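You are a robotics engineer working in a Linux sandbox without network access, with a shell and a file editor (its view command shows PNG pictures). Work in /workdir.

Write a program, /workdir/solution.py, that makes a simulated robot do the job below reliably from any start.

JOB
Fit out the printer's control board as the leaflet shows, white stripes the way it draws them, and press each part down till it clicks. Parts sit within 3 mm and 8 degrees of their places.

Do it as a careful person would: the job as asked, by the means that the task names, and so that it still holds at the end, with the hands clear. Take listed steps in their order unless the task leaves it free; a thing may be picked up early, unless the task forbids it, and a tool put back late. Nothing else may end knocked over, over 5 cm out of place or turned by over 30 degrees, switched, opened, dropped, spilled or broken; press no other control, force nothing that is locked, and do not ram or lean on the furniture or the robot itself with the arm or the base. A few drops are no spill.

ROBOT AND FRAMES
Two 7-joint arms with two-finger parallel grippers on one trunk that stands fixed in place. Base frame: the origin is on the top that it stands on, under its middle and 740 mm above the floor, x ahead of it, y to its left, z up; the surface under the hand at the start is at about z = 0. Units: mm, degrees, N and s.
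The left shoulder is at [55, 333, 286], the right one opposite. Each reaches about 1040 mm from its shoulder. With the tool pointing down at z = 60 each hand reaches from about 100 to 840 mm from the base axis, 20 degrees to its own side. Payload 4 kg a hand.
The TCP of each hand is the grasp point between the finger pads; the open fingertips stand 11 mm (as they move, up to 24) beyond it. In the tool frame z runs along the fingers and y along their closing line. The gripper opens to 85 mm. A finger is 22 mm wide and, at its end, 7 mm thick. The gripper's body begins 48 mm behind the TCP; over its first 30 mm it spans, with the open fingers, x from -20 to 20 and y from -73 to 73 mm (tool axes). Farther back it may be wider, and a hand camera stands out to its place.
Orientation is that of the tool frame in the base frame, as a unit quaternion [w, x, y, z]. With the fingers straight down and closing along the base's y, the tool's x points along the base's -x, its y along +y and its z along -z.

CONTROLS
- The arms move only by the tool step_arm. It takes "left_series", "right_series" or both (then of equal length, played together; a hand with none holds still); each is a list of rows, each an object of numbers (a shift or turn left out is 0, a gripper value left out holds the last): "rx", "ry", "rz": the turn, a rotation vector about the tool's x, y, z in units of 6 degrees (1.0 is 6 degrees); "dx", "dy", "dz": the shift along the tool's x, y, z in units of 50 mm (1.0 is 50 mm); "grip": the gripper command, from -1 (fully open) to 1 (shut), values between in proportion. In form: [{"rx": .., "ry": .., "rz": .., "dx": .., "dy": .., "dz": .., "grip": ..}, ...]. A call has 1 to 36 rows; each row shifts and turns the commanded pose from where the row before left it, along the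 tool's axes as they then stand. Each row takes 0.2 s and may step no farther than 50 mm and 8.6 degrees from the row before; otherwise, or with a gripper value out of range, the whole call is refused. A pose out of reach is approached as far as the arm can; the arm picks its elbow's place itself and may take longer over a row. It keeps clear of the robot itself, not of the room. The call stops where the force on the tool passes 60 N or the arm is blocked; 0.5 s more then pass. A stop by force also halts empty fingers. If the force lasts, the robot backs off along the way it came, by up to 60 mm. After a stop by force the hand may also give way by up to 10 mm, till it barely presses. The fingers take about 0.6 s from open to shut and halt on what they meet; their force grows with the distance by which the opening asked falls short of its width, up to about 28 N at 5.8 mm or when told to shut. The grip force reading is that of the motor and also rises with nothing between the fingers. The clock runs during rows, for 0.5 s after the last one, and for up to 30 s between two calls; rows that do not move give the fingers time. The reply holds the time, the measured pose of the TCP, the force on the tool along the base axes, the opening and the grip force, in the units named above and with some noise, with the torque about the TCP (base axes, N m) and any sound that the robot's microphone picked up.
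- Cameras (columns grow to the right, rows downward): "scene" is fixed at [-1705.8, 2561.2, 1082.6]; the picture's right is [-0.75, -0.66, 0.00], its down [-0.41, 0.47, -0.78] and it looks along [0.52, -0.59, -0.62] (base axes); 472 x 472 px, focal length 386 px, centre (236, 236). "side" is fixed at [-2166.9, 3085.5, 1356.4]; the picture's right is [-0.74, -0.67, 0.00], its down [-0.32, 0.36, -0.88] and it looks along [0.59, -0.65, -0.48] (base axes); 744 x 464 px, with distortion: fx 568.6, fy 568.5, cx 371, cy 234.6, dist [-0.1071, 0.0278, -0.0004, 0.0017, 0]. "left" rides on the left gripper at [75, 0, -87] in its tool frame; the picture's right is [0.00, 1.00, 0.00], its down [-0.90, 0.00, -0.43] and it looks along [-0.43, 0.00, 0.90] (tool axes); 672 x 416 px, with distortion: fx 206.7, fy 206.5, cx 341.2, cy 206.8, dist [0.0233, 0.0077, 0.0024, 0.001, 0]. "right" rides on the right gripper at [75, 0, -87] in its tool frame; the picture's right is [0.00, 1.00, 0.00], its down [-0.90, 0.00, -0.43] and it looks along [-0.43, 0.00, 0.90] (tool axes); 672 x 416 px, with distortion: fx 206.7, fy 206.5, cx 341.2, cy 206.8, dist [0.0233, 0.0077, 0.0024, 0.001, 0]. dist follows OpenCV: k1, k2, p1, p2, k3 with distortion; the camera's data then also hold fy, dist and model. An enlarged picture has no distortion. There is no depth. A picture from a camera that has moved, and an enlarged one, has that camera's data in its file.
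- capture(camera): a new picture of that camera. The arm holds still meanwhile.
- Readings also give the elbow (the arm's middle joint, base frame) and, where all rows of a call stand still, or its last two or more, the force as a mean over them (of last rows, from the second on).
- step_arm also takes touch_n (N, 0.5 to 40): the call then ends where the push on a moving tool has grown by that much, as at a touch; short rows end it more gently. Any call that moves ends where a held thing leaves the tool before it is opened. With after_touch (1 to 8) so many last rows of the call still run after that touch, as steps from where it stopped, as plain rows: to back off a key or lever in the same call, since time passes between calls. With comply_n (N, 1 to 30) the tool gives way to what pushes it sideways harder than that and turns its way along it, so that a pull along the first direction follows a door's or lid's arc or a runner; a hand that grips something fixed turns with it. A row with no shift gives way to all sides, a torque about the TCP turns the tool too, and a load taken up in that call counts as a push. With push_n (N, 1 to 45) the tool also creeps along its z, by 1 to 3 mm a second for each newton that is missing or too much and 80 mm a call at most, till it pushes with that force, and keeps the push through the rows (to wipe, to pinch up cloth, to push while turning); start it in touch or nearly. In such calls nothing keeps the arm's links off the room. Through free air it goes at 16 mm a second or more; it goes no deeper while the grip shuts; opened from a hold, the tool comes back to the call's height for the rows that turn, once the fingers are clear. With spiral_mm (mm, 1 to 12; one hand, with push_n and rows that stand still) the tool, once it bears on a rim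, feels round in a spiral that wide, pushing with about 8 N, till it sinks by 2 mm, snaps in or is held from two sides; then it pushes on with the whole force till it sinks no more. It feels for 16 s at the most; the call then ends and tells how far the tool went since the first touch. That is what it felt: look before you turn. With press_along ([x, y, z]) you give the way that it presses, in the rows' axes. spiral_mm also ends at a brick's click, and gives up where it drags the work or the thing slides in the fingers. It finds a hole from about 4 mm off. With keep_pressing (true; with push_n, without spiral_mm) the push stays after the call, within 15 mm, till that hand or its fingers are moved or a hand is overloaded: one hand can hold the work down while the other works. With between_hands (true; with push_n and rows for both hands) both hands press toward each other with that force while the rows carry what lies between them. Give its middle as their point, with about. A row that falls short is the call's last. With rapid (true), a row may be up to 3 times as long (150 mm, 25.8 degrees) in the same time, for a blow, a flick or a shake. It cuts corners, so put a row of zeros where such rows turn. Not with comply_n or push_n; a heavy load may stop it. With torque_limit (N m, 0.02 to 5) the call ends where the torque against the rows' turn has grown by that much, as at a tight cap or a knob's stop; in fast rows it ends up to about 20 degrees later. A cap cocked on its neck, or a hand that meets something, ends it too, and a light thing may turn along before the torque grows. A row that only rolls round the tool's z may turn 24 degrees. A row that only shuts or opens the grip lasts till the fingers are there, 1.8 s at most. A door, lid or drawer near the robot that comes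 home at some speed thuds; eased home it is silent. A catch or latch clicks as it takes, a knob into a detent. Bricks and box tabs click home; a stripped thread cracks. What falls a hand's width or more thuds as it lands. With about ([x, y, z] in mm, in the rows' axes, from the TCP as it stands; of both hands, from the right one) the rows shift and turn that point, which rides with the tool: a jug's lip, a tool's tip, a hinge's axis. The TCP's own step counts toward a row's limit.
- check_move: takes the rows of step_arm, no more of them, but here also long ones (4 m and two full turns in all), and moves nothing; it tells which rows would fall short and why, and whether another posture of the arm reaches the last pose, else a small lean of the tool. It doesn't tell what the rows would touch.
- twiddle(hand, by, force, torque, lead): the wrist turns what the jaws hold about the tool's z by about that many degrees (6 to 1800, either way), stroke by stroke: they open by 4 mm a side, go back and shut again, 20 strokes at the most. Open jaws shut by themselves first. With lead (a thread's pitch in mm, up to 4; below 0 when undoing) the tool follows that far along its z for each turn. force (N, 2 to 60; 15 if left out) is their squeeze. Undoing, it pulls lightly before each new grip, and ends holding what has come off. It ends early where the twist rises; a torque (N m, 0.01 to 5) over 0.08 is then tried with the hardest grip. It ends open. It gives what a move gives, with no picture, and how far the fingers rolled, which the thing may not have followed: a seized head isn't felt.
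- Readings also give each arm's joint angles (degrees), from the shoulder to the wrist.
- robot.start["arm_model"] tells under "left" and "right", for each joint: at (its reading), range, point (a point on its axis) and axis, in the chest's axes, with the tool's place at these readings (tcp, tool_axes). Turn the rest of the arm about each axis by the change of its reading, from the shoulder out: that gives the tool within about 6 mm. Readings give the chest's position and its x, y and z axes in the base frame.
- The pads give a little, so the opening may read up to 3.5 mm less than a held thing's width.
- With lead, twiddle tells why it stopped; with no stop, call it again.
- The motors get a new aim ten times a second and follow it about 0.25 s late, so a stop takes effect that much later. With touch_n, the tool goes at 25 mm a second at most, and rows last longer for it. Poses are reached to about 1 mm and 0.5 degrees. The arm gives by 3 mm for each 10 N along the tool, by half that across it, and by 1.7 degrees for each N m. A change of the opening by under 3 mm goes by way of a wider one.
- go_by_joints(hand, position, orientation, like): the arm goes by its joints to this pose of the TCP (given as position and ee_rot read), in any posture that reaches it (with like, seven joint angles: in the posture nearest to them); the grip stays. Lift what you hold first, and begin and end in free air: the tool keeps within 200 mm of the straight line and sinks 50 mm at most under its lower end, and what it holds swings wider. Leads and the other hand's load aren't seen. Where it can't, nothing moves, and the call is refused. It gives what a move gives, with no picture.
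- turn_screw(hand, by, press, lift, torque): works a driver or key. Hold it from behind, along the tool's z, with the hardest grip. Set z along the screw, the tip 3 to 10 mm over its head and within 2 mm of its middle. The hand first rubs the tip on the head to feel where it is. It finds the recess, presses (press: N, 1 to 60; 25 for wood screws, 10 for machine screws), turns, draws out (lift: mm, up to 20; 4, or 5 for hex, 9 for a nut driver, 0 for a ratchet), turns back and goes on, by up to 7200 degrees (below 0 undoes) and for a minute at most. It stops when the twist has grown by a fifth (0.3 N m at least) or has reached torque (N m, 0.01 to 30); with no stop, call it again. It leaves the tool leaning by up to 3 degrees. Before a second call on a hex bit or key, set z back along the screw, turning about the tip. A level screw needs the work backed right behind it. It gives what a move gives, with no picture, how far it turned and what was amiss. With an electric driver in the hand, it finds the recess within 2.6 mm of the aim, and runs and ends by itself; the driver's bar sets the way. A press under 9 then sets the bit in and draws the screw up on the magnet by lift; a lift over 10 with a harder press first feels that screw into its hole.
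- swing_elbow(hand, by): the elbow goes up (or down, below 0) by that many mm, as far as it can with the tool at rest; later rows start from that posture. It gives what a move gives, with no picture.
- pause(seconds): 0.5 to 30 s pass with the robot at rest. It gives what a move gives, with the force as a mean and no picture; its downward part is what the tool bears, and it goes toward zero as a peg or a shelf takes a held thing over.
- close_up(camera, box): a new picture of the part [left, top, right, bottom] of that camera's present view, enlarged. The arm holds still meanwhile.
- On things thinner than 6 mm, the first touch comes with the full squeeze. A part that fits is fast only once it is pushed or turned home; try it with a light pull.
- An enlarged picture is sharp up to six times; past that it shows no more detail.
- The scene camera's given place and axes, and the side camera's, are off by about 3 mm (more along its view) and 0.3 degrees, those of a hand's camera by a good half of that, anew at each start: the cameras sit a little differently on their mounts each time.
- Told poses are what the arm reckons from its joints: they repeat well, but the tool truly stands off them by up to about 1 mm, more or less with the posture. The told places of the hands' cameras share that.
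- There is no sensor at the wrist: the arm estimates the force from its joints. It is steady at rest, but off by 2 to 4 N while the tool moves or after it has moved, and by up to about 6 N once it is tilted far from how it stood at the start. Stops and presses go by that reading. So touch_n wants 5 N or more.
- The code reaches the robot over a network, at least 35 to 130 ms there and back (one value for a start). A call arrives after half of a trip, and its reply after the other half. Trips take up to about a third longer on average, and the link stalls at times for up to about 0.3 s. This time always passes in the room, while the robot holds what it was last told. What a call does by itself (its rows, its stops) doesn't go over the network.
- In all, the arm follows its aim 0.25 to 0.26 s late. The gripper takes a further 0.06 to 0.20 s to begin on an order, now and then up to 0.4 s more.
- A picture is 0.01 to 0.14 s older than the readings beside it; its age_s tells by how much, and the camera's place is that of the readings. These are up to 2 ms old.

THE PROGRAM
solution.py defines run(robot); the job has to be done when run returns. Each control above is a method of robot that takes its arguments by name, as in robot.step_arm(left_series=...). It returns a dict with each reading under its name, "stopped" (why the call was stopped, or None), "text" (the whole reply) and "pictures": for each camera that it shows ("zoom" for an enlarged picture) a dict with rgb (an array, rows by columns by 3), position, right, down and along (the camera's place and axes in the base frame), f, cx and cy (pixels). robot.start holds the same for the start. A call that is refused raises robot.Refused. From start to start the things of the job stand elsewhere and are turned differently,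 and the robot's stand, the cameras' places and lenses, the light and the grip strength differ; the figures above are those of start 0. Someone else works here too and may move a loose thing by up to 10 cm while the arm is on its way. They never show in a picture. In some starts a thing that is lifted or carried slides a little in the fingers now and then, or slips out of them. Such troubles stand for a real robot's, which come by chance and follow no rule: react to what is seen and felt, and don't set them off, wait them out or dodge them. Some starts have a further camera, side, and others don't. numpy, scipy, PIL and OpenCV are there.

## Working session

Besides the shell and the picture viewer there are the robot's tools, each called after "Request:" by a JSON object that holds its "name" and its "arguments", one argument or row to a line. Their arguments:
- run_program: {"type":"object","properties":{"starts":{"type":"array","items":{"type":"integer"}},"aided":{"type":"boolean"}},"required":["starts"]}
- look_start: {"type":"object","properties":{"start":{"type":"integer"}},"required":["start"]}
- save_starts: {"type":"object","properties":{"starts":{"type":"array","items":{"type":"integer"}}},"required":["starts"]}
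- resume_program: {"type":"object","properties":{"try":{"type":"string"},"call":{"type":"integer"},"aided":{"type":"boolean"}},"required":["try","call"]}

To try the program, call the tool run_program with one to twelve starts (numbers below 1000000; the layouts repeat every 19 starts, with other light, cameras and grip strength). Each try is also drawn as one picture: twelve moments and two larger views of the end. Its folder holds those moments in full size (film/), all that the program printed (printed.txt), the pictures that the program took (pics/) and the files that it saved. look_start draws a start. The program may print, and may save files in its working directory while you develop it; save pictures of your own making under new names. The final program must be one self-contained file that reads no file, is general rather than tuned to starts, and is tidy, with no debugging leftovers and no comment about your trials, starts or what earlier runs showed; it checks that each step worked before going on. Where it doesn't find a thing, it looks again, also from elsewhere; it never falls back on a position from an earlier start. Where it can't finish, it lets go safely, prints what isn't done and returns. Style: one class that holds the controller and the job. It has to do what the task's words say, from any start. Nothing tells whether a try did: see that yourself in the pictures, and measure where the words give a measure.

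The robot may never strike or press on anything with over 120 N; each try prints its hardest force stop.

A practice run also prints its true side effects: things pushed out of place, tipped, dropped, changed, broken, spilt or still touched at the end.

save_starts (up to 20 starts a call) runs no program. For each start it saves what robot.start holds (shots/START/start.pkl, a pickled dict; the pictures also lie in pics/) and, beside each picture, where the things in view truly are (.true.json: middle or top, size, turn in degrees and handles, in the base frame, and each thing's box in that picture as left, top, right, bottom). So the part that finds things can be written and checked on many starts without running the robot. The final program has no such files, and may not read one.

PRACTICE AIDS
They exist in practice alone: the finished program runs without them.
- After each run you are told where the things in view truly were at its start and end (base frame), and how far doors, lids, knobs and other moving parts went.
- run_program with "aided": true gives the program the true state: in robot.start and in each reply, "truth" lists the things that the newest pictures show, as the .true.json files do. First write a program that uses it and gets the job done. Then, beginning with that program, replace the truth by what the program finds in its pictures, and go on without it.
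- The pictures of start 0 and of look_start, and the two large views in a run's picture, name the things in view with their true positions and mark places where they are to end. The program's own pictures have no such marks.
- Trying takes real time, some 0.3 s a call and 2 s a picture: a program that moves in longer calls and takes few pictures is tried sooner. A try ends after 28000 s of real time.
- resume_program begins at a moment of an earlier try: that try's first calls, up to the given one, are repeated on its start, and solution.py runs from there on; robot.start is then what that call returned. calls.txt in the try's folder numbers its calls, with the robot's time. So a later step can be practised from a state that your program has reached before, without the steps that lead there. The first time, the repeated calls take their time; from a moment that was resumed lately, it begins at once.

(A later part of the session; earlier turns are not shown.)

```bash
cd /workdir && cat src/b_models.py dev/t_lib.py dev/t4.py dev/lg.sh
```

```text
# ------------------------------------------------------------------ the things of the job
# A part's frame has its origin in the middle of the face that it sits on, z up, and is turned like
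# the board's frame when the part is fitted: x to the right and y to the back, as on the leaflet.

PCB_TOP, SOCKET_TOP, PIN_LENGTH = 21.6, 30.6, 6.0


def module(width, length, pins, pitch, row):
    """What motor drivers and the processor share: header, circuit board, stripe and pins."""
    return [box('black', width, length, 0, 4.4), box('own', width, length, 4.4, 6),
            box('white', width - 0.1, 4.35, 6, 6.1, y=length / 2 - 2.2)] + [
        box('brass', 1, 1.7, -PIN_LENGTH, 0, x, (k - (pins - 1) / 2) * pitch, radius=-1)
        for x in (-row, row) for k in range(pins)]


def blades(width, places):
    return [box('brass', 1, width, -PIN_LENGTH + 0.7, 0, x, y) for x, y in places] + [
        box('brass', 0.6, width - 1, -PIN_LENGTH, -PIN_LENGTH + 0.7, x, y, radius=-1) for x, y in places]


def kind(looks, body, extras=(), turns=1, entry=PIN_LENGTH):
    """looks: what a camera sees; body: where fingers may hold it; turns: its symmetry; entry: how deep it goes in."""
    return Record(looks=model(looks), body=model([body]), solid=model([body, *extras]), entry=entry,
                  turns=[pose(rotation=turn(Z, 360 * k / turns)) for k in range(turns)])


FINS = (-5.55, -1.85, 1.85, 5.55)
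BRIDGE_LEGS = [box('own', 14, 35, 0, 33, x) for x in (-72, 72)]
KINDS = {
    'motor driver': kind(
        module(19, 25, 8, 2.75, 6.35) + [box('black', 8, 8, 6, 6.6, y=-2), box('black', 6.8, 6.8, 6.6, 8, y=-2, radius=-1)],
        box('', 19, 25, 0, 6), [box('', 8, 8, 6, 8, y=-2), box('', 13.7, 21, -PIN_LENGTH, 0)]),
    'heat sink': kind(
        [box('own', 13, 13, 0, 4)] + [box('own', 1.9, 1.9, 4, 13, x, y) for x in FINS for y in FINS],
        box('', 13, 13, 0, 13), turns=4, entry=2.0),
    'processor module': kind(
        module(22, 42, 14, 2.75, 7.7) + [box('own', 14, 17, 6, 8.3, y=-0.5), box('steel', 14, 17, 8.3, 8.6, y=-0.5)],
        box('', 22, 42, 0, 6), [box('', 14, 17, 6, 8.6, y=-0.5), box('', 16.4, 38, -PIN_LENGTH, 0)]),
    'relay': kind(
        [box('own', 19, 22, 0, 18, radius=0.7)] + blades(5.2, [(x, y) for x in (-5, 5) for y in (-4.4, 4.4)]),
        box('', 19, 22, 0, 18), [box('', 11, 14, -PIN_LENGTH, 0)], turns=2),
    'fuse': kind(
        [box('own', 5.3, 19, 0, 12.5, radius=0.6), box('own or white', 5.4, 9, 3, 9.5, radius=-1)]
        + blades(5.5, [(0, -4.55), (0, 4.55)]),
        box('', 5.3, 19, 0, 12.5), [box('', 1, 14.6, -PIN_LENGTH, 0)], turns=2),
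    'terminal plug': kind(
        [box('own', 16, 16, 0, 17, radius=0.7), box('white', 14.2, 3.3, 17, 17.2, y=-5.7)]
        + [box('black', 4.7, 0.2, 5, 11.1, x, -8) for x in (-3.8, 3.8)]
        + [box('steel', 4.2, 4.2, 17, 17.2, x, 1, radius=-1) for x in (-3.8, 3.8)]
        + blades(6, [(-3.75, 0), (3.75, 0)]),
        box('', 16, 16, 0, 17), [box('', 8.5, 6, -PIN_LENGTH, 0)]),
    'fan bridge': kind(
        [box('own', 162, 44, 33, 37), box('black', 40, 40, 37, 47)] + BRIDGE_LEGS,
        box('', 162, 44, 33, 37), [box('', 40, 40, 37, 47)] + BRIDGE_LEGS, turns=2, entry=19.5),
}

DRIVER_PLACES = {'purple': -48, 'green': -16, 'red': 16, 'orange': 48}

# The leaflet's steps in their order: colour, kind and seat on the board of each part.
STEPS = [
    [(colour, 'motor driver', (x, 30, SOCKET_TOP)) for colour, x in DRIVER_PLACES.items()],
    [(colour, 'heat sink', (x, 28, SOCKET_TOP + 6)) for colour, x in DRIVER_PLACES.items()],
    [('blue', 'processor module', (0, -27, SOCKET_TOP))],
    [('yellow', 'relay', (36, -27, SOCKET_TOP))],
    [('blue', 'fuse', (-34, -27, SOCKET_TOP)), ('red', 'fuse', (-62, -27, SOCKET_TOP))],
    [('grey', 'terminal plug', (70, -9, SOCKET_TOP)), ('green', 'terminal plug', (70, -42, SOCKET_TOP))],
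    [('pale', 'fan bridge', (0, 30, PCB_TOP))],
]

SOCKETS = [box('black', width, depth, PCB_TOP, SOCKET_TOP, x, y) for width, depth, x, y in (
    *((19, 25, x, 30) for x in DRIVER_PLACES.values()), (7, 20, -62, -27), (7, 20, -34, -27),
    (22, 42, 0, -27), (19, 22, 36, -27), (16, 16, 70, -9), (16, 16, 70, -42))]
BOARD = model([box('steel', 200, 144, 0, 13, radius=-1), box('green or glare', 176, 120, PCB_TOP - 1.6, PCB_TOP), *SOCKETS,
               box('black', 8, 8, PCB_TOP, 33, -76, -5, radius=-1),
               *(box('brass', 6, 6, PCB_TOP, 41, x, 30, radius=-1) for x in (-73, 73))])


def tray(holders):
    return model([box('tray', 160, 230, 0, 4, radius=-1), *(box('tray', 160, 4, 4, 14, 0, y) for y in (-113, 113)),
                  *(box('tray', 4, 230, 4, 14, x) for x in (-78, 78)),
                  *(box('black', width, depth, 4, 13, x, y) for width, depth, x, y in holders)])


TRAYS = [tray((19, 25, x, y) for x in (-28, 20) for y in (-30, 22)),
         tray([(19, 22, 18, 22), (22, 42, -36, 2), (16, 16, 50, -20), (16, 16, 50, -66), (7, 20, -36, -61), (7, 20, 8, -61)])]

import pickle,time,traceback
np.set_printoptions(precision=2,suppress=True,linewidth=170)
def tname(p): return {'blue processor module':'processor module','yellow relay':'bed relay','pale fan bridge':'fan bridge'}.get(p.name,p.name)
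class Dev(BoardFitter):
    def __init__(s,robot):
        s.L=open('log.txt','w'); s.t0=time.time(); s.out=[]; s.T={}; s.n=0
        super().__init__(robot); s.note(robot.start)
        for name in ('close_up','step_arm','go_by_joints','pause'): s.wrap(name)
    def wrap(s,name):
        fn=getattr(s.robot,name)
        def call(**k):
            s.n+=1
            try: r=fn(**k)
            except s.robot.Refused as e: s.log('   REFUSED',name,str(e)[:200]); raise
            s.note(r); heard=[l for l in r['text'].split('\n') if l.startswith('heard')]
            if heard or (r.get('stopped') and 'touch' not in str(r['stopped'])): s.log('   !',name,r.get('stopped'),heard)
            return r
        setattr(s.robot,name,call)
    def note(s,r):
        for t in r.get('truth',[]): s.T[t['name']]=t
    def log(s,*a): print('%d|%.0f|%.0f'%(s.n,s.state['time'],time.time()-s.t0),*a,file=s.L,flush=True)
    def st(s,hand,tag=''):
        r=s.state; s.log(tag,'p',s.tool(hand)[:3,3],'F',s.force(hand),'gap',s.gap(hand),r[hand+'_finger_force'],r['stopped'])
    def zoom(s,hand,window):
        v=super().zoom(hand,window); d=dict(vars(v)); d['rgb']=cv2.imencode('.png',v.rgb.astype(np.uint8))[1]; d['call']=s.n; s.out.append(d); v.rec=d; return v
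    def scene(s): return dict(board=s.board,trays=s.trays,fixtures=dict(s.fixtures),anchors=dict(s.anchors),ground=s.ground,frames=[p.frame for p in s.parts],fitted=[getattr(p,'turned',None) if p.fitted else None for p in s.parts])
    def save(s): pickle.dump(dict(views=s.out,truth=s.T,start={k:v for k,v in s.robot.start.items() if k!='pictures'},scene=s.scene(),bare=s.bare),open('data.pkl','wb'))
    def part(s,name): return next(p for p in s.parts if p.name==name)
    def desc(s,p,F):
        return '%s c%s up%s yaw%.0f'%(p.name,carry(F,p.kind.looks.middle).round(1),F[2,:3].round(2),math.degrees(math.atan2(F[1,0],F[0,0])))
    def identify(s,view,point,parts):
        A=super().identify(view,point,parts); view.rec.update(point=point,parts=[p.name for p in parts],scene=s.scene(),answers=[(a.part.name,a.frame,a.merit) for a in A])
        if not A: s.log('identify',point.round(),'nothing'); return A
        a=A[0]; o=next((b for b in A if b.part is not a.part),None); q=next((b for b in A if b.part is a.part and min(apart(a.frame@t,b.frame)[1] for t in a.part.kind.turns)>20),None)
        s.log('identify',view.hand,point.round(),s.desc(a.part,a.frame),'m %.2f s %.2f'%(a.merit,a.support),'| other',o and '%s %.2f'%(o.part.name,o.merit),'| alt',q and '%.2f'%q.merit); return A
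def run(robot):
    f=Dev(robot)
    try: body(f)
    except Exception: f.log(traceback.format_exc()); print('EXC')
    finally: f.save()

def traced(name,fmt):
    fn=getattr(BoardFitter,name)
    def call(s,*a,**k):
        t0=time.time(); r=fn(s,*a,**k); m=fmt(s,r,*a,**k)
        if m: s.log(name,m,*(['(%.0fs)'%(time.time()-t0)] if time.time()-t0>8 else []))
        return r
    setattr(Dev,name,call)
def gdesc(p,g):
    T=p.kind.grasps.tools[g]; return 'w%.0f lean%.0f c%.1f'%(p.kind.grasps.widths[g],math.degrees(math.atan2(T[2,0],-T[2,2])),p.kind.grasps.costs[g])
def dd(A,B): return '%s %s'%((B-A)[:3,3].round(1),turn_between(A,B).round(1))
def _vo(s,hand,part,frame):
    v=BoardFitter.view_of(s,hand,part,frame); v.rec.update(part=part.name,prior=frame,fit=frame,scene=s.scene(),held=s.held[hand] and s.held[hand].taken); return v
Dev.view_of=_vo
def f_sight(s,r,hand,part,frame,*a):
    s.out[-1]['fit']=r.frame; return 'd%s f%.2f c%.2f'%(dd(frame,r.frame),r.firm,r.colours)
traced('sight',f_sight)
def _ch(s,hand):
    L=s.held[hand]; b=L and L.taken; r=BoardFitter.check_hold(s,hand)
    if s.held[hand]: s.out[-1]['fit']=s.tool(hand)@L.hold; s.log('hold',r,dd(b,L.hold),'f%.2f'%L.firm,'' if L.stripe_seen else 'nostripe',L.part.name if not r else '')
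    return r
Dev.check_hold=_ch
traced('press_in',lambda s,r,hand,seated,e:'%s at %s %s'%(r,(s.tool(hand)-seated)[:3,3].round(1),[l[:200] for l in s.state['text'].split('\n') if 'spiral' in l or 'felt' in l]))
traced('press_home',lambda s,r,*a:str(r))
def _cs(s,hand,part,clicked):
    n=len(s.out); BoardFitter.check_seat(s,hand,part,clicked); seat=s.board@part.seat@part.turned; F=LAST['r'][0]; s.out[n]['fit']=F
    s.log('seat',clicked,part.fitted,dd(seat,F),'f%.2f'%LAST['f'])
Dev.check_seat=_cs
_firm=firmness
def firmness(*a):
    LAST['f']=r=_firm(*a); return r
traced('plan',lambda s,r,part,*a,**k:'%s %s'%(part.name,r and '%s %s cost %.1f %s'%(r.hand,gdesc(part,r.grasp),r.cost,'SEAT' if r.stage is None else 'STAGE '+s.desc(part,r.stage))))
traced('travel',lambda s,r,hand,t:not r and 'FAILED %s %s z%s x%s from %s'%(hand,t[:3,3].round(),t[:3,2].round(2),t[:3,0].round(2),s.joints(hand).round()))
traced('set_gap',lambda s,r,hand,g:g==0 and 'gap %.1f force %.0f F%s'%(s.gap(hand),s.state[hand+'_finger_force'],s.force(hand)))
traced('slide',lambda s,r,hand,t,pace=20,**k:(pace<=3 or not r) and '%s z%.1f err%s F%s %s'%(r,t[2,3],(s.tool(hand)-t)[:3,3].round(1),s.force(hand).round(),s.state['stopped'] or ''))
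traced('find_board',lambda s,r,hand:'%s %s'%(r,s.board[:3,3]))
traced('survey',lambda s,r:'missing %s'%[p.name for p in s.parts if p.frame is None])
traced('look_again',lambda s,r,p:'%s %s'%(p.name,p.frame is not None))
traced('shun',lambda s,r,*a:'x') if 0 else 0
def _fit(s,p):
    s.log('=====',p.name,p.frame is not None and s.desc(p,p.frame)); r=BoardFitter.fit(s,p); s.log('FITTED' if r else 'NOT FITTED',p.name); s.save(); return r
Dev.fit=_fit
_refine=refine; LAST={}
def refine(*a,**k):
    LAST['r']=r=_refine(*a,**k); return r
def _cb(s,hand,point,size):
    B=s.board; r=BoardFitter.check_board(s,hand,point,size); F,sup=LAST['r']; s.out[-1].update(prior=B,board=F,scene=s.scene(),held=s.held[hand] and s.held[hand].hold)
    s.log('board',r,(carry(F@inverse(B),point)-point).round(1),'yaw %.2f z%.1f s%.2f'%(turn_between(B,F)[2],F[2,3],sup)); return r
Dev.check_board=_cb
def body(f):
    f.work(); f.log('END',[p.name for p in f.parts if not p.fitted]); print('not fitted',[p.name for p in f.parts if not p.fitted])
#!/bin/bash
# lg.sh RUN FROM TO [exclude-regex]: log lines by call number
awk -F'|' -v a=$2 -v b=$3 '$1+0>=a && $1+0<=b && /^[0-9]+\|/' /workdir/runs/$1*/log.txt | grep -Ev "${4:-^$}" | sed -E 's/^([0-9]+)\|[0-9]+\|[0-9]+ /\1 /; s/  +/ /g; s/\[ /[/g; s/ \]/]/g; s/\.( |\])/\1/g; s/ motor driver/D/g; s/ heat sink/S/g; s/ terminal plug/P/g; s/blue processor module/CPU/g; s/-0( |\])/0\1/g' | cut -c1-${W:-130}
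```

Request:
{"name": "run_program", "arguments": {
  "starts": [57,67,68,75,60,61,70,58,59,64]
}}

```text
start 57: the program ran to its end; ended at 1320 s after 549 calls; force stops 0; side effects: none; picture: runs/019_start57/film.png
truly, at the start (base frame, mm): control board middle [348.0, 462.0, 21.0], turned 57.0 degrees; purple motor driver middle [490.0, 369.0, 7.0], turned 169.0 degrees; green motor driver middle [425.0, 868.0, 7.0], turned 173.0 degrees; red motor driver middle [401.0, 651.0, 11.0], turned 23.0 degrees; orange motor driver middle [213.0, 657.0, 7.0], turned -109.0 degrees; processor module middle [347.0, 301.0, 7.0], turned -136.0 degrees; bed relay middle [165.0, 103.0, 12.0], turned -19.0 degrees; blue fuse middle [468.0, 314.0, 3.0], turned 63.0 degrees; red fuse middle [296.0, 177.0, 7.0], turned -142.0 degrees; green terminal plug middle [426.0, 311.0, 12.0], turned 111.0 degrees; grey terminal plug middle [355.0, 168.0, 16.0], turned -129.0 degrees; purple heat sink middle [507.0, 706.0, 7.0], turned -12.0 degrees; green heat sink middle [175.0, 595.0, 7.0], turned -137.0 degrees; red heat sink middle [245.0, 827.0, 7.0], turned 139.0 degrees; orange heat sink middle [337.0, 846.0, 7.0], turned -125.0 degrees; fan bridge middle [594.0, 814.0, 24.0], turned 103.0 degrees
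truly, at the end (base frame, mm): control board middle [299.0, 486.0, 21.0], turned 56.0 degrees; purple motor driver middle [247.0, 462.0, 32.0], turned 56.0 degrees; green motor driver middle [265.0, 489.0, 32.0], turned 57.0 degrees; red motor driver middle [282.0, 516.0, 32.0], turned 56.0 degrees; orange motor driver middle [300.0, 542.0, 32.0], turned 56.0 degrees; processor module middle [321.0, 471.0, 32.0], turned 56.0 degrees; bed relay middle [341.0, 501.0, 37.0], turned 57.0 degrees; blue fuse middle [302.0, 443.0, 34.0], turned 56.0 degrees; red fuse middle [296.0, 177.0, 7.0], turned -142.0 degrees; green terminal plug middle [426.0, 311.0, 12.0], turned 111.0 degrees; grey terminal plug middle [355.0, 168.0, 16.0], turned -129.0 degrees; purple heat sink middle [249.0, 461.0, 44.0], turned -124.0 degrees; green heat sink middle [266.0, 488.0, 44.0], turned -124.0 degrees; red heat sink middle [284.0, 515.0, 44.0], turned 56.0 degrees; orange heat sink middle [302.0, 541.0, 44.0], turned -123.0 degrees; fan bridge middle [594.0, 814.0, 24.0], turned 103.0 degrees
not fitted ['red fuse', 'grey terminal plug', 'green terminal plug', 'pale fan bridge']

start 67: the simulator could not run this start; take another

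start 68: the simulator could not run this start; take another

start 75: the simulator could not run this start; take another

start 60: the simulator could not run this start; take another

start 61: the program ran to its end; ended at 2296 s after 940 calls; force stops 0; side effects: none; picture: runs/019_start61/film.png
truly, at the start (base frame, mm): control board middle [417.0, 102.0, 21.0], turned -90.0 degrees; purple motor driver middle [281.0, 15.0, 7.0], turned -78.0 degrees; green motor driver middle [273.0, 197.0, 7.0], turned -129.0 degrees; orange motor driver middle [399.0, 331.0, 11.0], turned -142.0 degrees; processor module middle [215.0, 147.0, 7.0], turned 129.0 degrees; bed relay middle [219.0, 63.0, 12.0], turned 90.0 degrees; blue fuse middle [402.0, -203.0, 11.0], turned 1.0 degrees; red fuse middle [352.0, -71.0, 7.0], turned -89.0 degrees; green terminal plug middle [305.0, 55.0, 12.0], turned -29.0 degrees; grey terminal plug middle [293.0, -272.0, 12.0], turned 89.0 degrees; purple heat sink middle [289.0, 477.0, 7.0], turned 21.0 degrees; green heat sink middle [223.0, 286.0, 11.0], turned -101.0 degrees; red heat sink middle [191.0, 257.0, 7.0], turned -29.0 degrees; fan bridge middle [554.0, 422.0, 24.0], turned 51.0 degrees; board leaflet middle [586.0, 102.0, 133.0], turned -90.0 degrees; right module tray middle [292.0, -161.0, 7.0], turned -89.0 degrees
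truly, at the end (base frame, mm): control board middle [418.0, 102.0, 21.0], turned -90.0 degrees; purple motor driver middle [448.0, 150.0, 32.0], turned -90.0 degrees; green motor driver middle [448.0, 118.0, 32.0], turned -90.0 degrees; red motor driver middle [448.0, 86.0, 32.0], turned -90.0 degrees; orange motor driver middle [448.0, 54.0, 32.0], turned -90.0 degrees; processor module middle [391.0, 102.0, 32.0], turned -90.0 degrees; bed relay middle [391.0, 66.0, 37.0], turned 90.0 degrees; blue fuse middle [391.0, -218.0, 7.0], turned -36.0 degrees; red fuse middle [352.0, -70.0, 7.0], turned -89.0 degrees; green terminal plug middle [305.0, 55.0, 12.0], turned -29.0 degrees; grey terminal plug middle [293.0, -272.0, 12.0], turned 89.0 degrees; purple heat sink middle [446.0, 150.0, 44.0], turned -90.0 degrees; green heat sink middle [446.0, 118.0, 44.0], turned 90.0 degrees; red heat sink middle [446.0, 86.0, 44.0], turned -180.0 degrees; orange heat sink middle [446.0, 54.0, 44.0], turned -90.0 degrees; fan bridge middle [554.0, 422.0, 24.0], turned 51.0 degrees
not fitted ['blue fuse', 'red fuse', 'grey terminal plug', 'green terminal plug', 'pale fan bridge']

start 70: the program ran to its end; ended at 1274 s after 521 calls; force stops 0; side effects: none; picture: runs/019_start70/film.png
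truly, at the start (base frame, mm): control board middle [462.0, -64.0, 21.0], turned -91.0 degrees; green motor driver middle [320.0, 190.0, 11.0], turned 38.0 degrees; red motor driver middle [452.0, 146.0, 11.0], turned -20.0 degrees; orange motor driver middle [378.0, 356.0, 7.0], turned -45.0 degrees; bed relay middle [218.0, -366.0, 10.0], turned 46.0 degrees; blue fuse middle [347.0, -77.0, 3.0], turned 7.0 degrees; red fuse middle [317.0, 78.0, 3.0], turned -57.0 degrees; green terminal plug middle [339.0, -145.0, 12.0], turned 169.0 degrees; purple heat sink middle [274.0, -76.0, 7.0], turned -95.0 degrees; green heat sink middle [426.0, 81.0, 7.0], turned 152.0 degrees; orange heat sink middle [381.0, 71.0, 7.0], turned 93.0 degrees; fan bridge middle [579.0, 350.0, 24.0], turned -23.0 degrees; left module tray middle [391.0, 194.0, 7.0], turned -90.0 degrees; board leaflet middle [631.0, -67.0, 133.0], turned -91.0 degrees; right module tray middle [375.0, -334.0, 7.0], turned -94.0 degrees; black plug middle [435.0, -480.0, 8.0], turned 0.0 degrees
truly, at the end (base frame, mm): control board middle [463.0, -64.0, 21.0], turned -91.0 degrees; green motor driver middle [493.0, -48.0, 32.0], turned -91.0 degrees; red motor driver middle [492.0, -80.0, 32.0], turned -91.0 degrees; orange motor driver middle [492.0, -112.0, 32.0], turned -91.0 degrees; bed relay middle [435.0, -99.0, 37.0], turned -91.0 degrees; blue fuse middle [437.0, -29.0, 34.0], turned 89.0 degrees; red fuse middle [317.0, 78.0, 3.0], turned -57.0 degrees; green terminal plug middle [339.0, -145.0, 12.0], turned 169.0 degrees; green heat sink middle [491.0, -48.0, 44.0], turned -91.0 degrees; orange heat sink middle [490.0, -112.0, 44.0], turned -1.0 degrees; fan bridge middle [579.0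, 350.0, 24.0], turned -23.0 degrees
not fitted ['red fuse', 'grey terminal plug', 'green terminal plug', 'pale fan bridge']

start 58: the program ran to its end; ended at 1160 s after 472 calls; force stops 0; side effects: none; picture: runs/019_start58/film.png
truly, at the start (base frame, mm): control board middle [464.0, 18.0, 21.0], turned -89.0 degrees; red motor driver middle [325.0, 87.0, 7.0], turned -67.0 degrees; orange motor driver middle [299.0, 137.0, 7.0], turned 142.0 degrees; processor module middle [287.0, 11.0, 7.0], turned -97.0 degrees; bed relay middle [571.0, -283.0, 12.0], turned -172.0 degrees; red fuse middle [337.0, -9.0, 3.0], turned 27.0 degrees; green terminal plug middle [244.0, -242.0, 8.0], turned -11.0 degrees; grey terminal plug middle [244.0, -179.0, 8.0], turned 85.0 degrees; purple heat sink middle [651.0, 267.0, 7.0], turned 25.0 degrees; green heat sink middle [233.0, 239.0, 7.0], turned -146.0 degrees; red heat sink middle [271.0, 93.0, 7.0], turned -22.0 degrees; orange heat sink middle [333.0, 453.0, 7.0], turned -30.0 degrees; fan bridge middle [573.0, 422.0, 24.0], turned -127.0 degrees; right module tray middle [391.0, -184.0, 7.0], turned -93.0 degrees; left module tray middle [368.0, 300.0, 7.0], turned -90.0 degrees; board leaflet middle [632.0, 21.0, 133.0], turned -89.0 degrees
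truly, at the end (base frame, mm): control board middle [464.0, 18.0, 21.0], turned -89.0 degrees; red motor driver middle [494.0, 2.0, 32.0], turned -89.0 degrees; orange motor driver middle [495.0, -30.0, 32.0], turned -89.0 degrees; processor module middle [437.0, 17.0, 32.0], turned -89.0 degrees; bed relay middle [438.0, -19.0, 37.0], turned -89.0 degrees; red fuse middle [337.0, -9.0, 3.0], turned 27.0 degrees; purple heat sink middle [491.0, 66.0, 44.0], turned 91.0 degrees; red heat sink middle [492.0, 2.0, 44.0], turned 91.0 degrees; orange heat sink middle [493.0, -30.0, 44.0], turned -179.0 degrees; fan bridge middle [573.0, 422.0, 24.0], turned -127.0 degrees
not fitted ['red fuse', 'grey terminal plug', 'green terminal plug', 'pale fan bridge']

start 59: the program ran to its end; ended at 1483 s after 515 calls; force stops 0; side effects: none; picture: runs/019_start59/film.png
truly, at the start (base frame, mm): control board middle [364.0, 113.0, 21.0], turned -91.0 degrees; purple motor driver middle [231.0, 193.0, 7.0], turned -109.0 degrees; green motor driver middle [608.0, 453.0, 7.0], turned -36.0 degrees; red motor driver middle [561.0, 439.0, 7.0], turned 47.0 degrees; orange motor driver middle [244.0, 321.0, 14.0], turned 176.0 degrees; processor module middle [86.0, -48.0, 7.0], turned 145.0 degrees; bed relay middle [214.0, 62.0, 12.0], turned 38.0 degrees; blue fuse middle [255.0, 9.0, 3.0], turned 164.0 degrees; green terminal plug middle [87.0, -112.0, 12.0], turned -125.0 degrees; grey terminal plug middle [178.0, 141.0, 12.0], turned -1.0 degrees; green heat sink middle [305.0, 504.0, 7.0], turned 142.0 degrees; red heat sink middle [284.0, 253.0, 7.0], turned -139.0 degrees; fan bridge middle [438.0, 460.0, 24.0], turned -90.0 degrees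; board leaflet middle [532.0, 111.0, 133.0], turned -91.0 degrees; right module tray middle [268.0, -100.0, 7.0], turned -90.0 degrees; left module tray middle [270.0, 388.0, 7.0], turned -95.0 degrees
truly, at the end (base frame, mm): control board middle [364.0, 113.0, 21.0], turned -91.0 degrees; purple motor driver middle [394.0, 161.0, 32.0], turned -91.0 degrees; green motor driver middle [394.0, 129.0, 32.0], turned -90.0 degrees; red motor driver middle [437.0, 58.0, 24.0], turned 179.0 degrees; orange motor driver middle [244.0, 321.0, 14.0], turned 176.0 degrees; processor module middle [86.0, -48.0, 7.0], turned 145.0 degrees; bed relay middle [214.0, 62.0, 12.0], turned 38.0 degrees; green terminal plug middle [87.0, -112.0, 12.0], turned -125.0 degrees; green heat sink middle [305.0, 504.0, 7.0], turned 142.0 degrees; red heat sink middle [284.0, 253.0, 7.0], turned -139.0 degrees; fan bridge middle [438.0, 460.0, 24.0], turned -90.0 degrees; blue lead middle [263.0, -590.0, 3.0]; yellow lead middle [287.0, -530.0, 3.0]; red lead middle [311.0, -590.0, 3.0]; black plug middle [335.0, -580.0, 8.0], turned 180.0 degrees; yellow plug middle [287.0, -782.0, 8.0], turned 180.0 degrees
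not fitted ['red motor driver', 'orange motor driver', 'purple heat sink', 'green heat sink', 'red heat sink', 'orange heat sink', 'blue processor module', 'yellow relay', 'blue fuse', 'red fuse', 'grey terminal plug', 'green terminal plug', 'pale fan bridge']

start 64: the simulator could not run this start; take another
```

```bash
cd /workdir && ls runs | tail -12 && for r in runs/019_*; do echo $r; ls $r | tr '\n' ' '; tail -2 $r/log.txt 2>/dev/null | cut -c1-200; done; free -m; df -h /workdir | tail -1
```

```text
018_start55
018_start56
019_start57
019_start58
019_start59
019_start60
019_start61
019_start64
019_start67
019_start68
019_start70
019_start75
runs/019_start57
calls.txt data.pkl film film.png log.txt pics printed.txt solution.py 546|1308|2583 NOT FITTED red fuse
549|1320|2591 END ['red fuse', 'grey terminal plug', 'green terminal plug', 'pale fan bridge']
runs/019_start58
calls.txt data.pkl film film.png log.txt pics printed.txt solution.py 470|1148|2332 NOT FITTED red fuse
472|1160|2342 END ['red fuse', 'grey terminal plug', 'green terminal plug', 'pale fan bridge']
runs/019_start59
calls.txt data.pkl film film.png log.txt pics printed.txt solution.py 513|1469|2551 NOT FITTED red motor driver
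515|1483|2558 END ['red motor driver', 'orange motor driver', 'purple heat sink', 'green heat sink', 'red heat sink', 'orange heat sink', 'blue processor module', 'yellow relay', 'blue fuse', 'red fus
runs/019_start60
log.txt pics printed.txt solution.py 28|46|75 travel FAILED left [390. 795. 430.] z[ 0.  0. -1.] x[-0. -1.  0.] from [-82.  -3.   8. 105.   0.  78. 120.]
runs/019_start61
calls.txt data.pkl film film.png log.txt pics printed.txt solution.py 937|2284|3742 NOT FITTED blue fuse
940|2296|3752 END ['blue fuse', 'red fuse', 'grey terminal plug', 'green terminal plug', 'pale fan bridge']
runs/019_start64
log.txt pics printed.txt solution.py 28|41|68 travel FAILED left [390. 795. 430.] z[ 0.  0. -1.] x[-0. -1.  0.] from [-87.  -2.   3. 105.   0.  78. 150.]
runs/019_start67
log.txt pics printed.txt solution.py 27|40|71 travel FAILED left [390. 795. 430.] z[ 0.  0. -1.] x[-0. -1.  0.] from [ -83.   -3.    7.  105.    0.   78. -120.]
runs/019_start68
log.txt pics printed.txt solution.py 27|44|74 travel FAILED left [390. 795. 430.] z[ 0.  0. -1.] x[-0. -1.  0.] from [ -78.   -3.   11.  105.    0.   78. -150.]
runs/019_start70
calls.txt data.pkl film film.png log.txt pics printed.txt solution.py 519|1263|2511 NOT FITTED red fuse
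521|1274|2519 END ['red fuse', 'grey terminal plug', 'green terminal plug', 'pale fan bridge']
runs/019_start75
log.txt pics printed.txt solution.py 27|44|68 travel FAILED left [390. 795. 430.] z[ 0.  0. -1.] x[-0. -1.  0.] from [ -87.   -2.    3.  105.    0.   78. -120.]
               total        used        free      shared  buff/cache   available
Mem:            3984         296        3755          13         112        3687
Swap:              0           0           0
/dev/vda        252G  4.1G   78G   6% /
```

```bash
cd /workdir && (dmesg 2>/dev/null | grep -i -E 'oom|killed' | tail -5); cat runs/019_start60/printed.txt | tail -3; cat runs/019_start60/log.txt | cut -c1-150; W=150 dev/lg.sh 019_start57 0 2000 'slide True|identify' | head -150
```

```text
28|46|75 travel FAILED left [390. 795. 430.] z[ 0.  0. -1.] x[-0. -1.  0.] from [-82.  -3.   8. 105.   0.  78. 120.]
27 travel FAILED left [390 795 430] z[0 0 -1] x[0 -1 0] from [-81 -2 8 105 0 78 -91]
79 survey missing [] (960s)
79 ===== purpleD purpleD c[488.8 369.3 7.1] up[0 0 1] yaw170
79 plan purpleD left w25 lean0 c2.1 cost 5.0 SEAT
82 sight d[0.6 -0.3 -0.2] [-0.1 0 0.1] f1.00 c0.96
84 sight d[-0.4 -0.1 -0.2] [0 0 0] f1.00 c0.89
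86 set_gap gap 25.2 force 44 F[0.1 0.6 0]
89 hold True [-0.1 0 0] [0.1 0.1 -0.3] f0.89 
89 plan purpleD left w25 lean0 c2.1 cost 4.5 SEAT
91 board False [0.2 -0.8 0] yaw -0.03 z-0.2 s0.12
93 find_board True [298.4 485.17 -0.11]
93 plan purpleD left w25 lean0 c1.7 cost 10.1 STAGE purpleD c[432 468 7] up[0 0 1] yaw-60
95 hold True [-0.1 0 0] [0.1 0.1 -0.2] f0.95 
102 sight d[0.3 0.1 -0.1] [0 0 0.2] f0.99 c0.97
102 plan purpleD left w25 lean-15 c3.7 cost 4.3 SEAT
105 sight d[-0.2 0 -0.1] [0 0 0] f0.92 c0.95
107 sight d[0.3 0.5 -0.2] [0 0 0.1] f0.91 c0.93
109 set_gap gap 24.8 force 44 F[-0.5 0.7 1.2]
112 hold True [-0.2 0 0] [0.2 0 -0.1] f0.94 
112 plan purpleD left w25 lean-15 c3.7 cost 4.6 SEAT
114 board True [-0.1 0.1 0] yaw 0.06 z-0.1 s0.69
115 hold True [0.4 0 2.5] [0.1 0.4 -0.1] f0.94 
117 hold True [0 0 0] [0 0 0.1] f0.93 
118 board True [-0.3 -0.1 0.2] yaw -0.02 z0.1 s0.73
120 ! step_arm None ['heard: snap']
120 press_in True at [0.2 0.4 0.2] []
125 seat True True [-0.1 -0.2 0.1] [3.9 -2 -0.4] f0.61
125 FITTED purpleD
125 ===== greenD greenD c[424.3 867.7 7.2] up[0 0 1] yaw172
125 plan greenD left w19 lean0 c1.7 cost 4.1 SEAT
128 sight d[0.4 0.2 -0.4] [0.1 0 0] f0.99 c0.97
130 sight d[0.2 0 0] [0 0 0.1] f1.00 c0.97
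132 set_gap gap 18.8 force 44 F[0.8 -0.1 0.8]
135 hold True [-0.2 0 0] [0.1 0.1 -0.1] f0.99 
135 plan greenD left w19 lean0 c1.7 cost 4.1 SEAT
137 board True [0 0.1 -0.3] yaw -0.06 z-0.2 s0.64
138 hold True [0 0 0.2] [0 0.2 0] f0.93 
140 hold True [0 0 0] [0 0 0] f0.72 
141 board True [-0.1 0.3 -0.1] yaw -0.10 z-0.4 s0.66
143 ! step_arm None ['heard: snap']
143 press_in True at [0.6 -0.2 1.3] []
148 seat True True [-0.2 0.1 -0.1] [-1.8 -2 0.3] f0.76
148 FITTED greenD
148 ===== redD redD c[401.1 649.9 10.5] up[0 0 1] yaw23
148 plan redD left w19 lean0 c1.7 cost 2.6 SEAT
151 sight d[-0.8 0 -0.1] [0 0 -0.2] f0.99 c0.94
153 sight d[0 0.1 0.1] [0 0 0] f1.00 c0.96
155 set_gap gap 18.8 force 44 F[0.1 -0.1 0.7]
158 hold True [-0.4 0 -0.3] [0 -0.1 0] f0.96 
158 plan redD left w19 lean0 c1.7 cost 2.6 SEAT
160 board True [-0.3 -0.3 0] yaw -0.04 z-0.3 s0.66
161 hold True [-0.4 0 -0.3] [0 -0.1 0] f0.94 
163 hold True [-0.3 0 -0.5] [0 -0.4 0] f0.94 
164 board True [0.2 0 0.3] yaw 0.03 z-0.0 s0.56
166 ! step_arm None ['heard: snap']
166 press_in True at [0.1 0.5 0.1] []
171 seat True True [0.2 0.4 0.1] [-0.2 0.3 -0.2] f0.97
171 FITTED redD
171 ===== orangeD orangeD c[211.9 655.8 7] up[0 0 1] yaw-109
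171 plan orangeD left w25 lean0 c2.1 cost 3.1 SEAT
174 sight d[0.2 0.3 -0.2] [0 0 -0.1] f0.97 c0.95
176 sight d[0.1 0.1 -0.1] [0 0 0] f1.00 c0.97
178 set_gap gap 24.8 force 44 F[-0.1 1.1 0.2]
181 hold True [-0.2 0 0] [0 0.1 0.1] f0.95 
181 plan orangeD left w25 lean0 c2.1 cost 2.8 SEAT
183 board True [0.4 0.2 -0.1] yaw 0.04 z-0.1 s0.79
184 hold True [-0.2 0 0] [0 0.1 0] f0.95 
186 hold True [-0.2 0 -0.1] [0 0 0] f0.88 
187 board True [0.1 0.1 -0.2] yaw 0.00 z-0.3 s0.84
189 ! step_arm None ['heard: snap']
189 press_in True at [0 0.2 0.3] []
194 seat True True [-0.3 0 0.4] [-0.1 0.2 -0.1] f0.90
194 FITTED orangeD
194 ===== purpleS purpleS c[506.7 705.4 6.6] up[0 0 1] yaw-102
194 plan purpleS left w13 lean-15 c1.5 cost 1.8 SEAT
197 sight d[-0.5 -0.5 -0.1] [0 0 0.1] f0.88 c0.97
199 sight d[0.5 0.4 -0.2] [0 0 0.1] f0.90 c0.91
201 set_gap gap 12.8 force 43 F[-0.4 -1.1 1.5]
204 hold True [0.1 0 0.1] [0 0.1 0.1] f0.83 
204 plan purpleS left w13 lean-15 c1.5 cost 1.7 SEAT
206 board True [-0.2 0 0.1] yaw 0.17 z-0.2 s0.87
207 hold True [0.1 0 0.1] [-0.1 0 -0.1] f0.86 
209 hold True [0.1 0 0.1] [-0.1 0 -0.1] f0.75 
210 board True [-0.4 -0.2 0.4] yaw -0.03 z0.2 s0.80
212 ! step_arm None ['heard: snap']
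212 press_in True at [0.3 0.7 0.4] []
217 seat True True [-0.1 0 0] [-0.2 0.1 0] f0.85
217 FITTED purpleS
217 ===== greenS greenS c[174.8 593.8 6.6] up[0 0 1] yaw-47
217 plan greenS left w13 lean-15 c1.5 cost 1.8 SEAT
220 sight d[0 0.4 -0.1] [0 0 -0.1] f0.90 c0.99
222 sight d[0.1 0 -0.2] [0 0 -0.1] f0.89 c0.99
224 set_gap gap 13.2 force 44 F[-0.4 0.1 0.5]
227 hold True [-0.4 0 -0.2] [-0.1 0.1 -0.2] f0.82 
227 plan greenS left w13 lean-15 c1.5 cost 1.7 SEAT
229 board True [0.6 0.1 0] yaw 0.07 z0.2 s0.83
230 hold True [-0.3 0 -0.2] [-0.1 0.1 -0.2] f0.84 
232 hold True [-0.3 0 -0.2] [-0.1 0 -0.2] f0.82 
233 board True [-0.4 -0.1 -0.1] yaw -0.10 z0.0 s0.73
235 ! step_arm None ['heard: snap']
235 press_in True at [0.3 0.4 0.3] []
240 seat True True [0.4 0.1 -0.2] [-0.1 0 -0.1] f0.93
240 FITTED greenS
240 ===== redS redS c[244.5 826 6.6] up[0 0 1] yaw-41
240 plan redS left w13 lean0 c1.1 cost 1.7 SEAT
243 sight d[0.5 0.7 -0.1] [0 0 0.1] f0.94 c0.81
245 sight d[0.3 -0.2 0] [0 0 0] f0.93 c0.82
247 set_gap gap 12.8 force 44 F[0.8 -0.9 0.5]
250 hold True [-0.3 0 -0.1] [0 0 0] f0.88 
250 plan redS left w13 lean0 c1.0 cost 1.8 SEAT
252 board True [0 0.2 -0.1] yaw -0.05 z-0.1 s0.72
253 hold True [-0.3 0 -0.1] [0 0 0] f0.83 
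255 hold True [-0.2 0 -0.1] [0 0 0] f0.85 
256 board True [0 0.2 0.1] yaw -0.02 z-0.0 s0.61
258 ! step_arm None ['heard: snap']
258 press_in True at [0.3 -0.3 0.8] []
263 seat True True [0.1 0 0.1] [-0.4 -0.3 0.2] f0.80
263 FITTED redS
263 ===== orangeS orangeS c[336 845 6.5] up[0 0 1] yaw56
263 plan orangeS left w13 lean0 c1.1 cost 1.3 SEAT
266 sight d[0.4 0.3 0] [0 0 -0.3] f0.95 c0.99
268 sight d[0.1 -0.1 0.1] [0 0 0.1] f0.92 c0.99
270 set_gap gap 12.8 force 44 F[1.1 0.6 -0.2]
273 hold True [-0.3 0 -0.1] [0 0 0] f0.85 
273 plan orangeS left w13 lean0 c1.0 cost 1.3 SEAT (11s)
274 ! go_by_joints stopped (left hand): the held thing left the tool; the commanded pose is now the measured one []
274 travel FAILED left [301 541 106] z[0 0 -1] x[0.83 -0.55 0] from [-56 43 1 87 -2 50 -43] (17s)
277 travel FAILED left [340 855 430] z[0 0 -1] x[0 -1 0] from [-63 46 1 78 -12 64 -50]
323 survey missing [] (174s)
323 plan orangeS left w13 lean-60 c5.6 cost 7.6 SEAT
326 sight d[-0.4 0.1 0] [0 0 0] f0.91 c1.00
328 sight d[-0.1 0 0.1] [0 0 -0.2] f0.81 c1.00
330 set_gap gap 13.2 force 44 F[-0.1 1.5 0.8]
333 hold True [-0.6 -0.4 0.4] [2.4 -1.7 0.1] f0.78 
333 plan orangeS left w13 lean-60 c5.6 cost 7.5 SEAT
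336 board True [1.1 0 0.3] yaw 0.24 z0.4 s0.77
337 hold True [0 0 0] [0 0 -0.1] f0.81 
339 hold True [0 0 0] [0 0 -0.1] f0.82 
340 board True [-0.3 0.3 0.1] yaw -0.04 z0.6 s0.76
342 ! step_arm None ['heard: snap']
342 press_in True at [0.7 -0.1 -0.1] []
347 seat True True [-0.1 -0.3 0.5] [-0.3 -0.6 -3.8] f0.36
347 FITTED orangeS
347 ===== CPU CPU c[346.2 300.7 7.4] up[0 0 1] yaw-136
347 plan CPU left w22 lean0 c1.5 cost 3.7 SEAT
351 sight d[0 0.3 -0.4] [-0.2 0 0] f0.85 c0.94
353 sight d[-0.3 0.1 -0.1] [0 0 -0.1] f0.95 c0.94
355 set_gap gap 22.0 force 44 F[0.4 0.4 0.1]
358 hold True [0 0 0.2] [0 0.1 0] f0.92 
358 plan CPU left w22 lean0 c1.5 cost 2.3 SEAT
```

```bash
cd /workdir && W=170 dev/lg.sh 019_start57 395 2000 'slide True' | head -90
```

```text
396 seat True True [0.6 -0.5 0.7] [0.2 0.5 0.2] f0.99
396 FITTED yellow relay
396 ===== blue fuse blue fuse c[466.7 313.7 2.8] up[1 0 0] yaw70
396 plan blue fuse right w19 lean105 c5.2 cost 26.9 STAGE blue fuse c[288 324 2.7] up[1 0 0] yaw-150
402 sight d[1.1 -0.5 -0.2] [1.1 1.5 -0.9] f0.94 c0.95
404 sight d[0.1 -0.2 0.1] [-1.1 -1.5 0.5] f0.89 c0.94
406 set_gap gap 18.8 force 44 F[-3.1 -0.1 -1.7]
409 hold True [-0.1 0 0] [0 0 0] f0.81 
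409 plan blue fuse right w19 lean105 c5.2 cost 26.1 STAGE blue fuse c[288 324 2.7] up[1 0 0] yaw-150
411 hold True [-0.1 0 0] [0 0 0] f0.99 
418 sight d[0 -0.3 0.1] [0 0 0] f0.75 c0.97
418 plan blue fuse right w19 lean-90 c3.2 cost 17.9 STAGE blue fuse c[224 356 2.7] up[1 0 0] yaw90
421 sight d[-1.1 -0.5 -0.1] [0 0 -0.1] f0.98 c0.93
423 sight d[-0.1 0.1 -0.2] [0 0 -0.1] f0.87 c0.86
425 set_gap gap 18.8 force 44 F[-2.8 -0.3 -0.4]
428 hold True [-0.3 0 -0.1] [0 0.1 0] f0.84 
428 plan blue fuse right w19 lean-90 c3.2 cost 28.6 STAGE blue fuse c[256 340 2.7] up[1 0 0] yaw60
430 hold True [-0.8 0 0.3] [0 1.8 0] f0.83 
437 sight d[0.6 0.6 0.1] [0 0 -0.1] f0.87 c0.93
437 plan blue fuse right w19 lean-75 c5.2 cost 21.5 STAGE blue fuse c[112 180 2.7] up[1 0 0] yaw180 (9s)
440 sight d[-0.4 -0.1 -0.1] [0 0 0.1] f0.76 c0.94
442 sight d[0.2 -0.2 -0.1] [0 0 -0.1] f0.74 c0.89
444 set_gap gap 18.8 force 44 F[-1.8 -0.2 -1.8]
447 hold True [0 0 0.1] [0 0 0.1] f0.84 
447 plan blue fuse right w19 lean-75 c5.2 cost 22.0 STAGE blue fuse c[160 164 2.7] up[1 0 0] yaw120
449 hold True [0 0 0.1] [0 0 0] f0.75 
456 sight d[0.5 -0.5 0.1] [0 0 -0.3] f0.97 c0.95
456 plan blue fuse right w19 lean-30 c6.3 cost 9.1 SEAT
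460 sight d[-0.3 0.4 0] [0 0 0.2] f0.60 c0.96
462 sight d[-0.2 -0.1 0] [0 0 0] f0.81 c0.96
464 set_gap gap 18.8 force 44 F[-2.7 1.4 -0.7]
467 hold True [0.1 0 0.1] [0 0 0] f0.95 
467 plan blue fuse right w19 lean-30 c6.3 cost 6.6 SEAT
469 REFUSED go_by_joints it found no way there; nothing moved
472 board True [1.2 -0.9 -0.5] yaw -0.33 z-0.5 s0.73
473 hold True [0.1 0 0.2] [0 0 0] f0.99 
475 hold True [0.1 0 0.1] [0 0 0] f0.98 
476 board True [0.3 -0.5 -0.2] yaw 0.10 z-0.8 s0.68
480 ! step_arm None ['heard: snap']
480 press_in True at [-0.5 0.7 -0.2] []
485 seat True True [0.1 0.3 0.6] [1.6 -0.9 0.1] f0.99
485 FITTED blue fuse
485 ===== red fuse red fuse c[295.4 176.7 6] up[1 -0.03 -0.01] yaw148
485 plan red fuse None
488 identify right [295 177 6] red fuse c[296.2 175.8 5.6] up[-1 0 0] yaw27 m 0.90 s 0.92 | other None | alt 0.76
488 look_again red fuse True (15s)
488 plan red fuse None
490 identify right [296 176 6] red fuse c[296.4 176.1 5.7] up[1 0 0] yaw-142 m 0.89 s 0.90 | other None | alt 0.76
490 look_again red fuse True (9s)
490 plan red fuse None
492 identify right [296 176 6] red fuse c[296.5 176 5.5] up[1 0 0] yaw-156 m 0.89 s 0.91 | other None | alt 0.76
492 look_again red fuse True
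492 plan red fuse None
494 identify right [296 176 6] red fuse c[296.5 176 5.5] up[1 0 0] yaw-151 m 0.90 s 0.91 | other None | alt 0.75
494 look_again red fuse True (9s)
494 plan red fuse None
496 identify right [296 176 6] red fuse c[296.5 175.9 5.6] up[1 0 0] yaw-155 m 0.90 s 0.92 | other None | alt 0.74
496 look_again red fuse True (11s)
496 plan red fuse None (10s)
498 identify right [297 176 6] red fuse c[296.5 175.9 5.6] up[1 0 0] yaw-158 m 0.89 s 0.91 | other None | alt 0.75
498 look_again red fuse True (16s)
498 plan red fuse None
500 identify right [297 176 6] red fuse c[296.5 176 5.6] up[1 0 0] yaw-150 m 0.89 s 0.91 | other None | alt 0.76
500 look_again red fuse True (12s)
500 plan red fuse None
502 identify right [296 176 6] red fuse c[296.4 176.1 5.6] up[1 0 0] yaw-152 m 0.88 s 0.90 | other None | alt 0.75
502 look_again red fuse True (10s)
502 plan red fuse None
504 identify right [296 176 6] red fuse c[296.5 176 5.6] up[1 0 0] yaw-154 m 0.91 s 0.91 | other None | alt 0.77
504 look_again red fuse True (9s)
504 plan red fuse None
506 identify right [296 176 6] red fuse c[296.4 176.1 5.6] up[1 0 0] yaw-150 m 0.89 s 0.91 | other None | alt 0.74
506 look_again red fuse True (12s)
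506 plan red fuse None
508 identify right [296 176 6] red fuse c[296.3 176 5.5] up[1 0 0] yaw-155 m 0.91 s 0.91 | other None | alt 0.76
508 look_again red fuse True (9s)
508 plan red fuse None
510 identify right [296 176 6] red fuse c[296.4 176 5.5] up[1 0 0] yaw-153 m 0.90 s 0.91 | other None | alt 0.76
510 look_again red fuse True
510 plan red fuse None
512 identify right [296 176 6] red fuse c[296.4 175.9 5.6] up[-1 0 0] yaw35 m 0.91 s 0.91 | other None | alt 0.76
512 look_again red fuse True
512 plan red fuse None
514 identify right [296 176 6] red fuse c[296.5 175.9 5.6] up[-1 0 0] yaw23 m 0.88 s 0.91 | other None | alt 0.77
514 look_again red fuse True (9s)
514 plan red fuse None
516 identify right [296 176 6] red fuse c[296.5 176 5.6] up[1 0 0] yaw-147 m 0.89 s 0.91 | other None | alt 0.75
516 look_again red fuse True (8s)
516 plan red fuse None
518 identify right [296 176 6] red fuse c[296.4 175.9 5.6] up[-1 0 0] yaw26 m 0.90 s 0.91 | other None | alt 0.76
```

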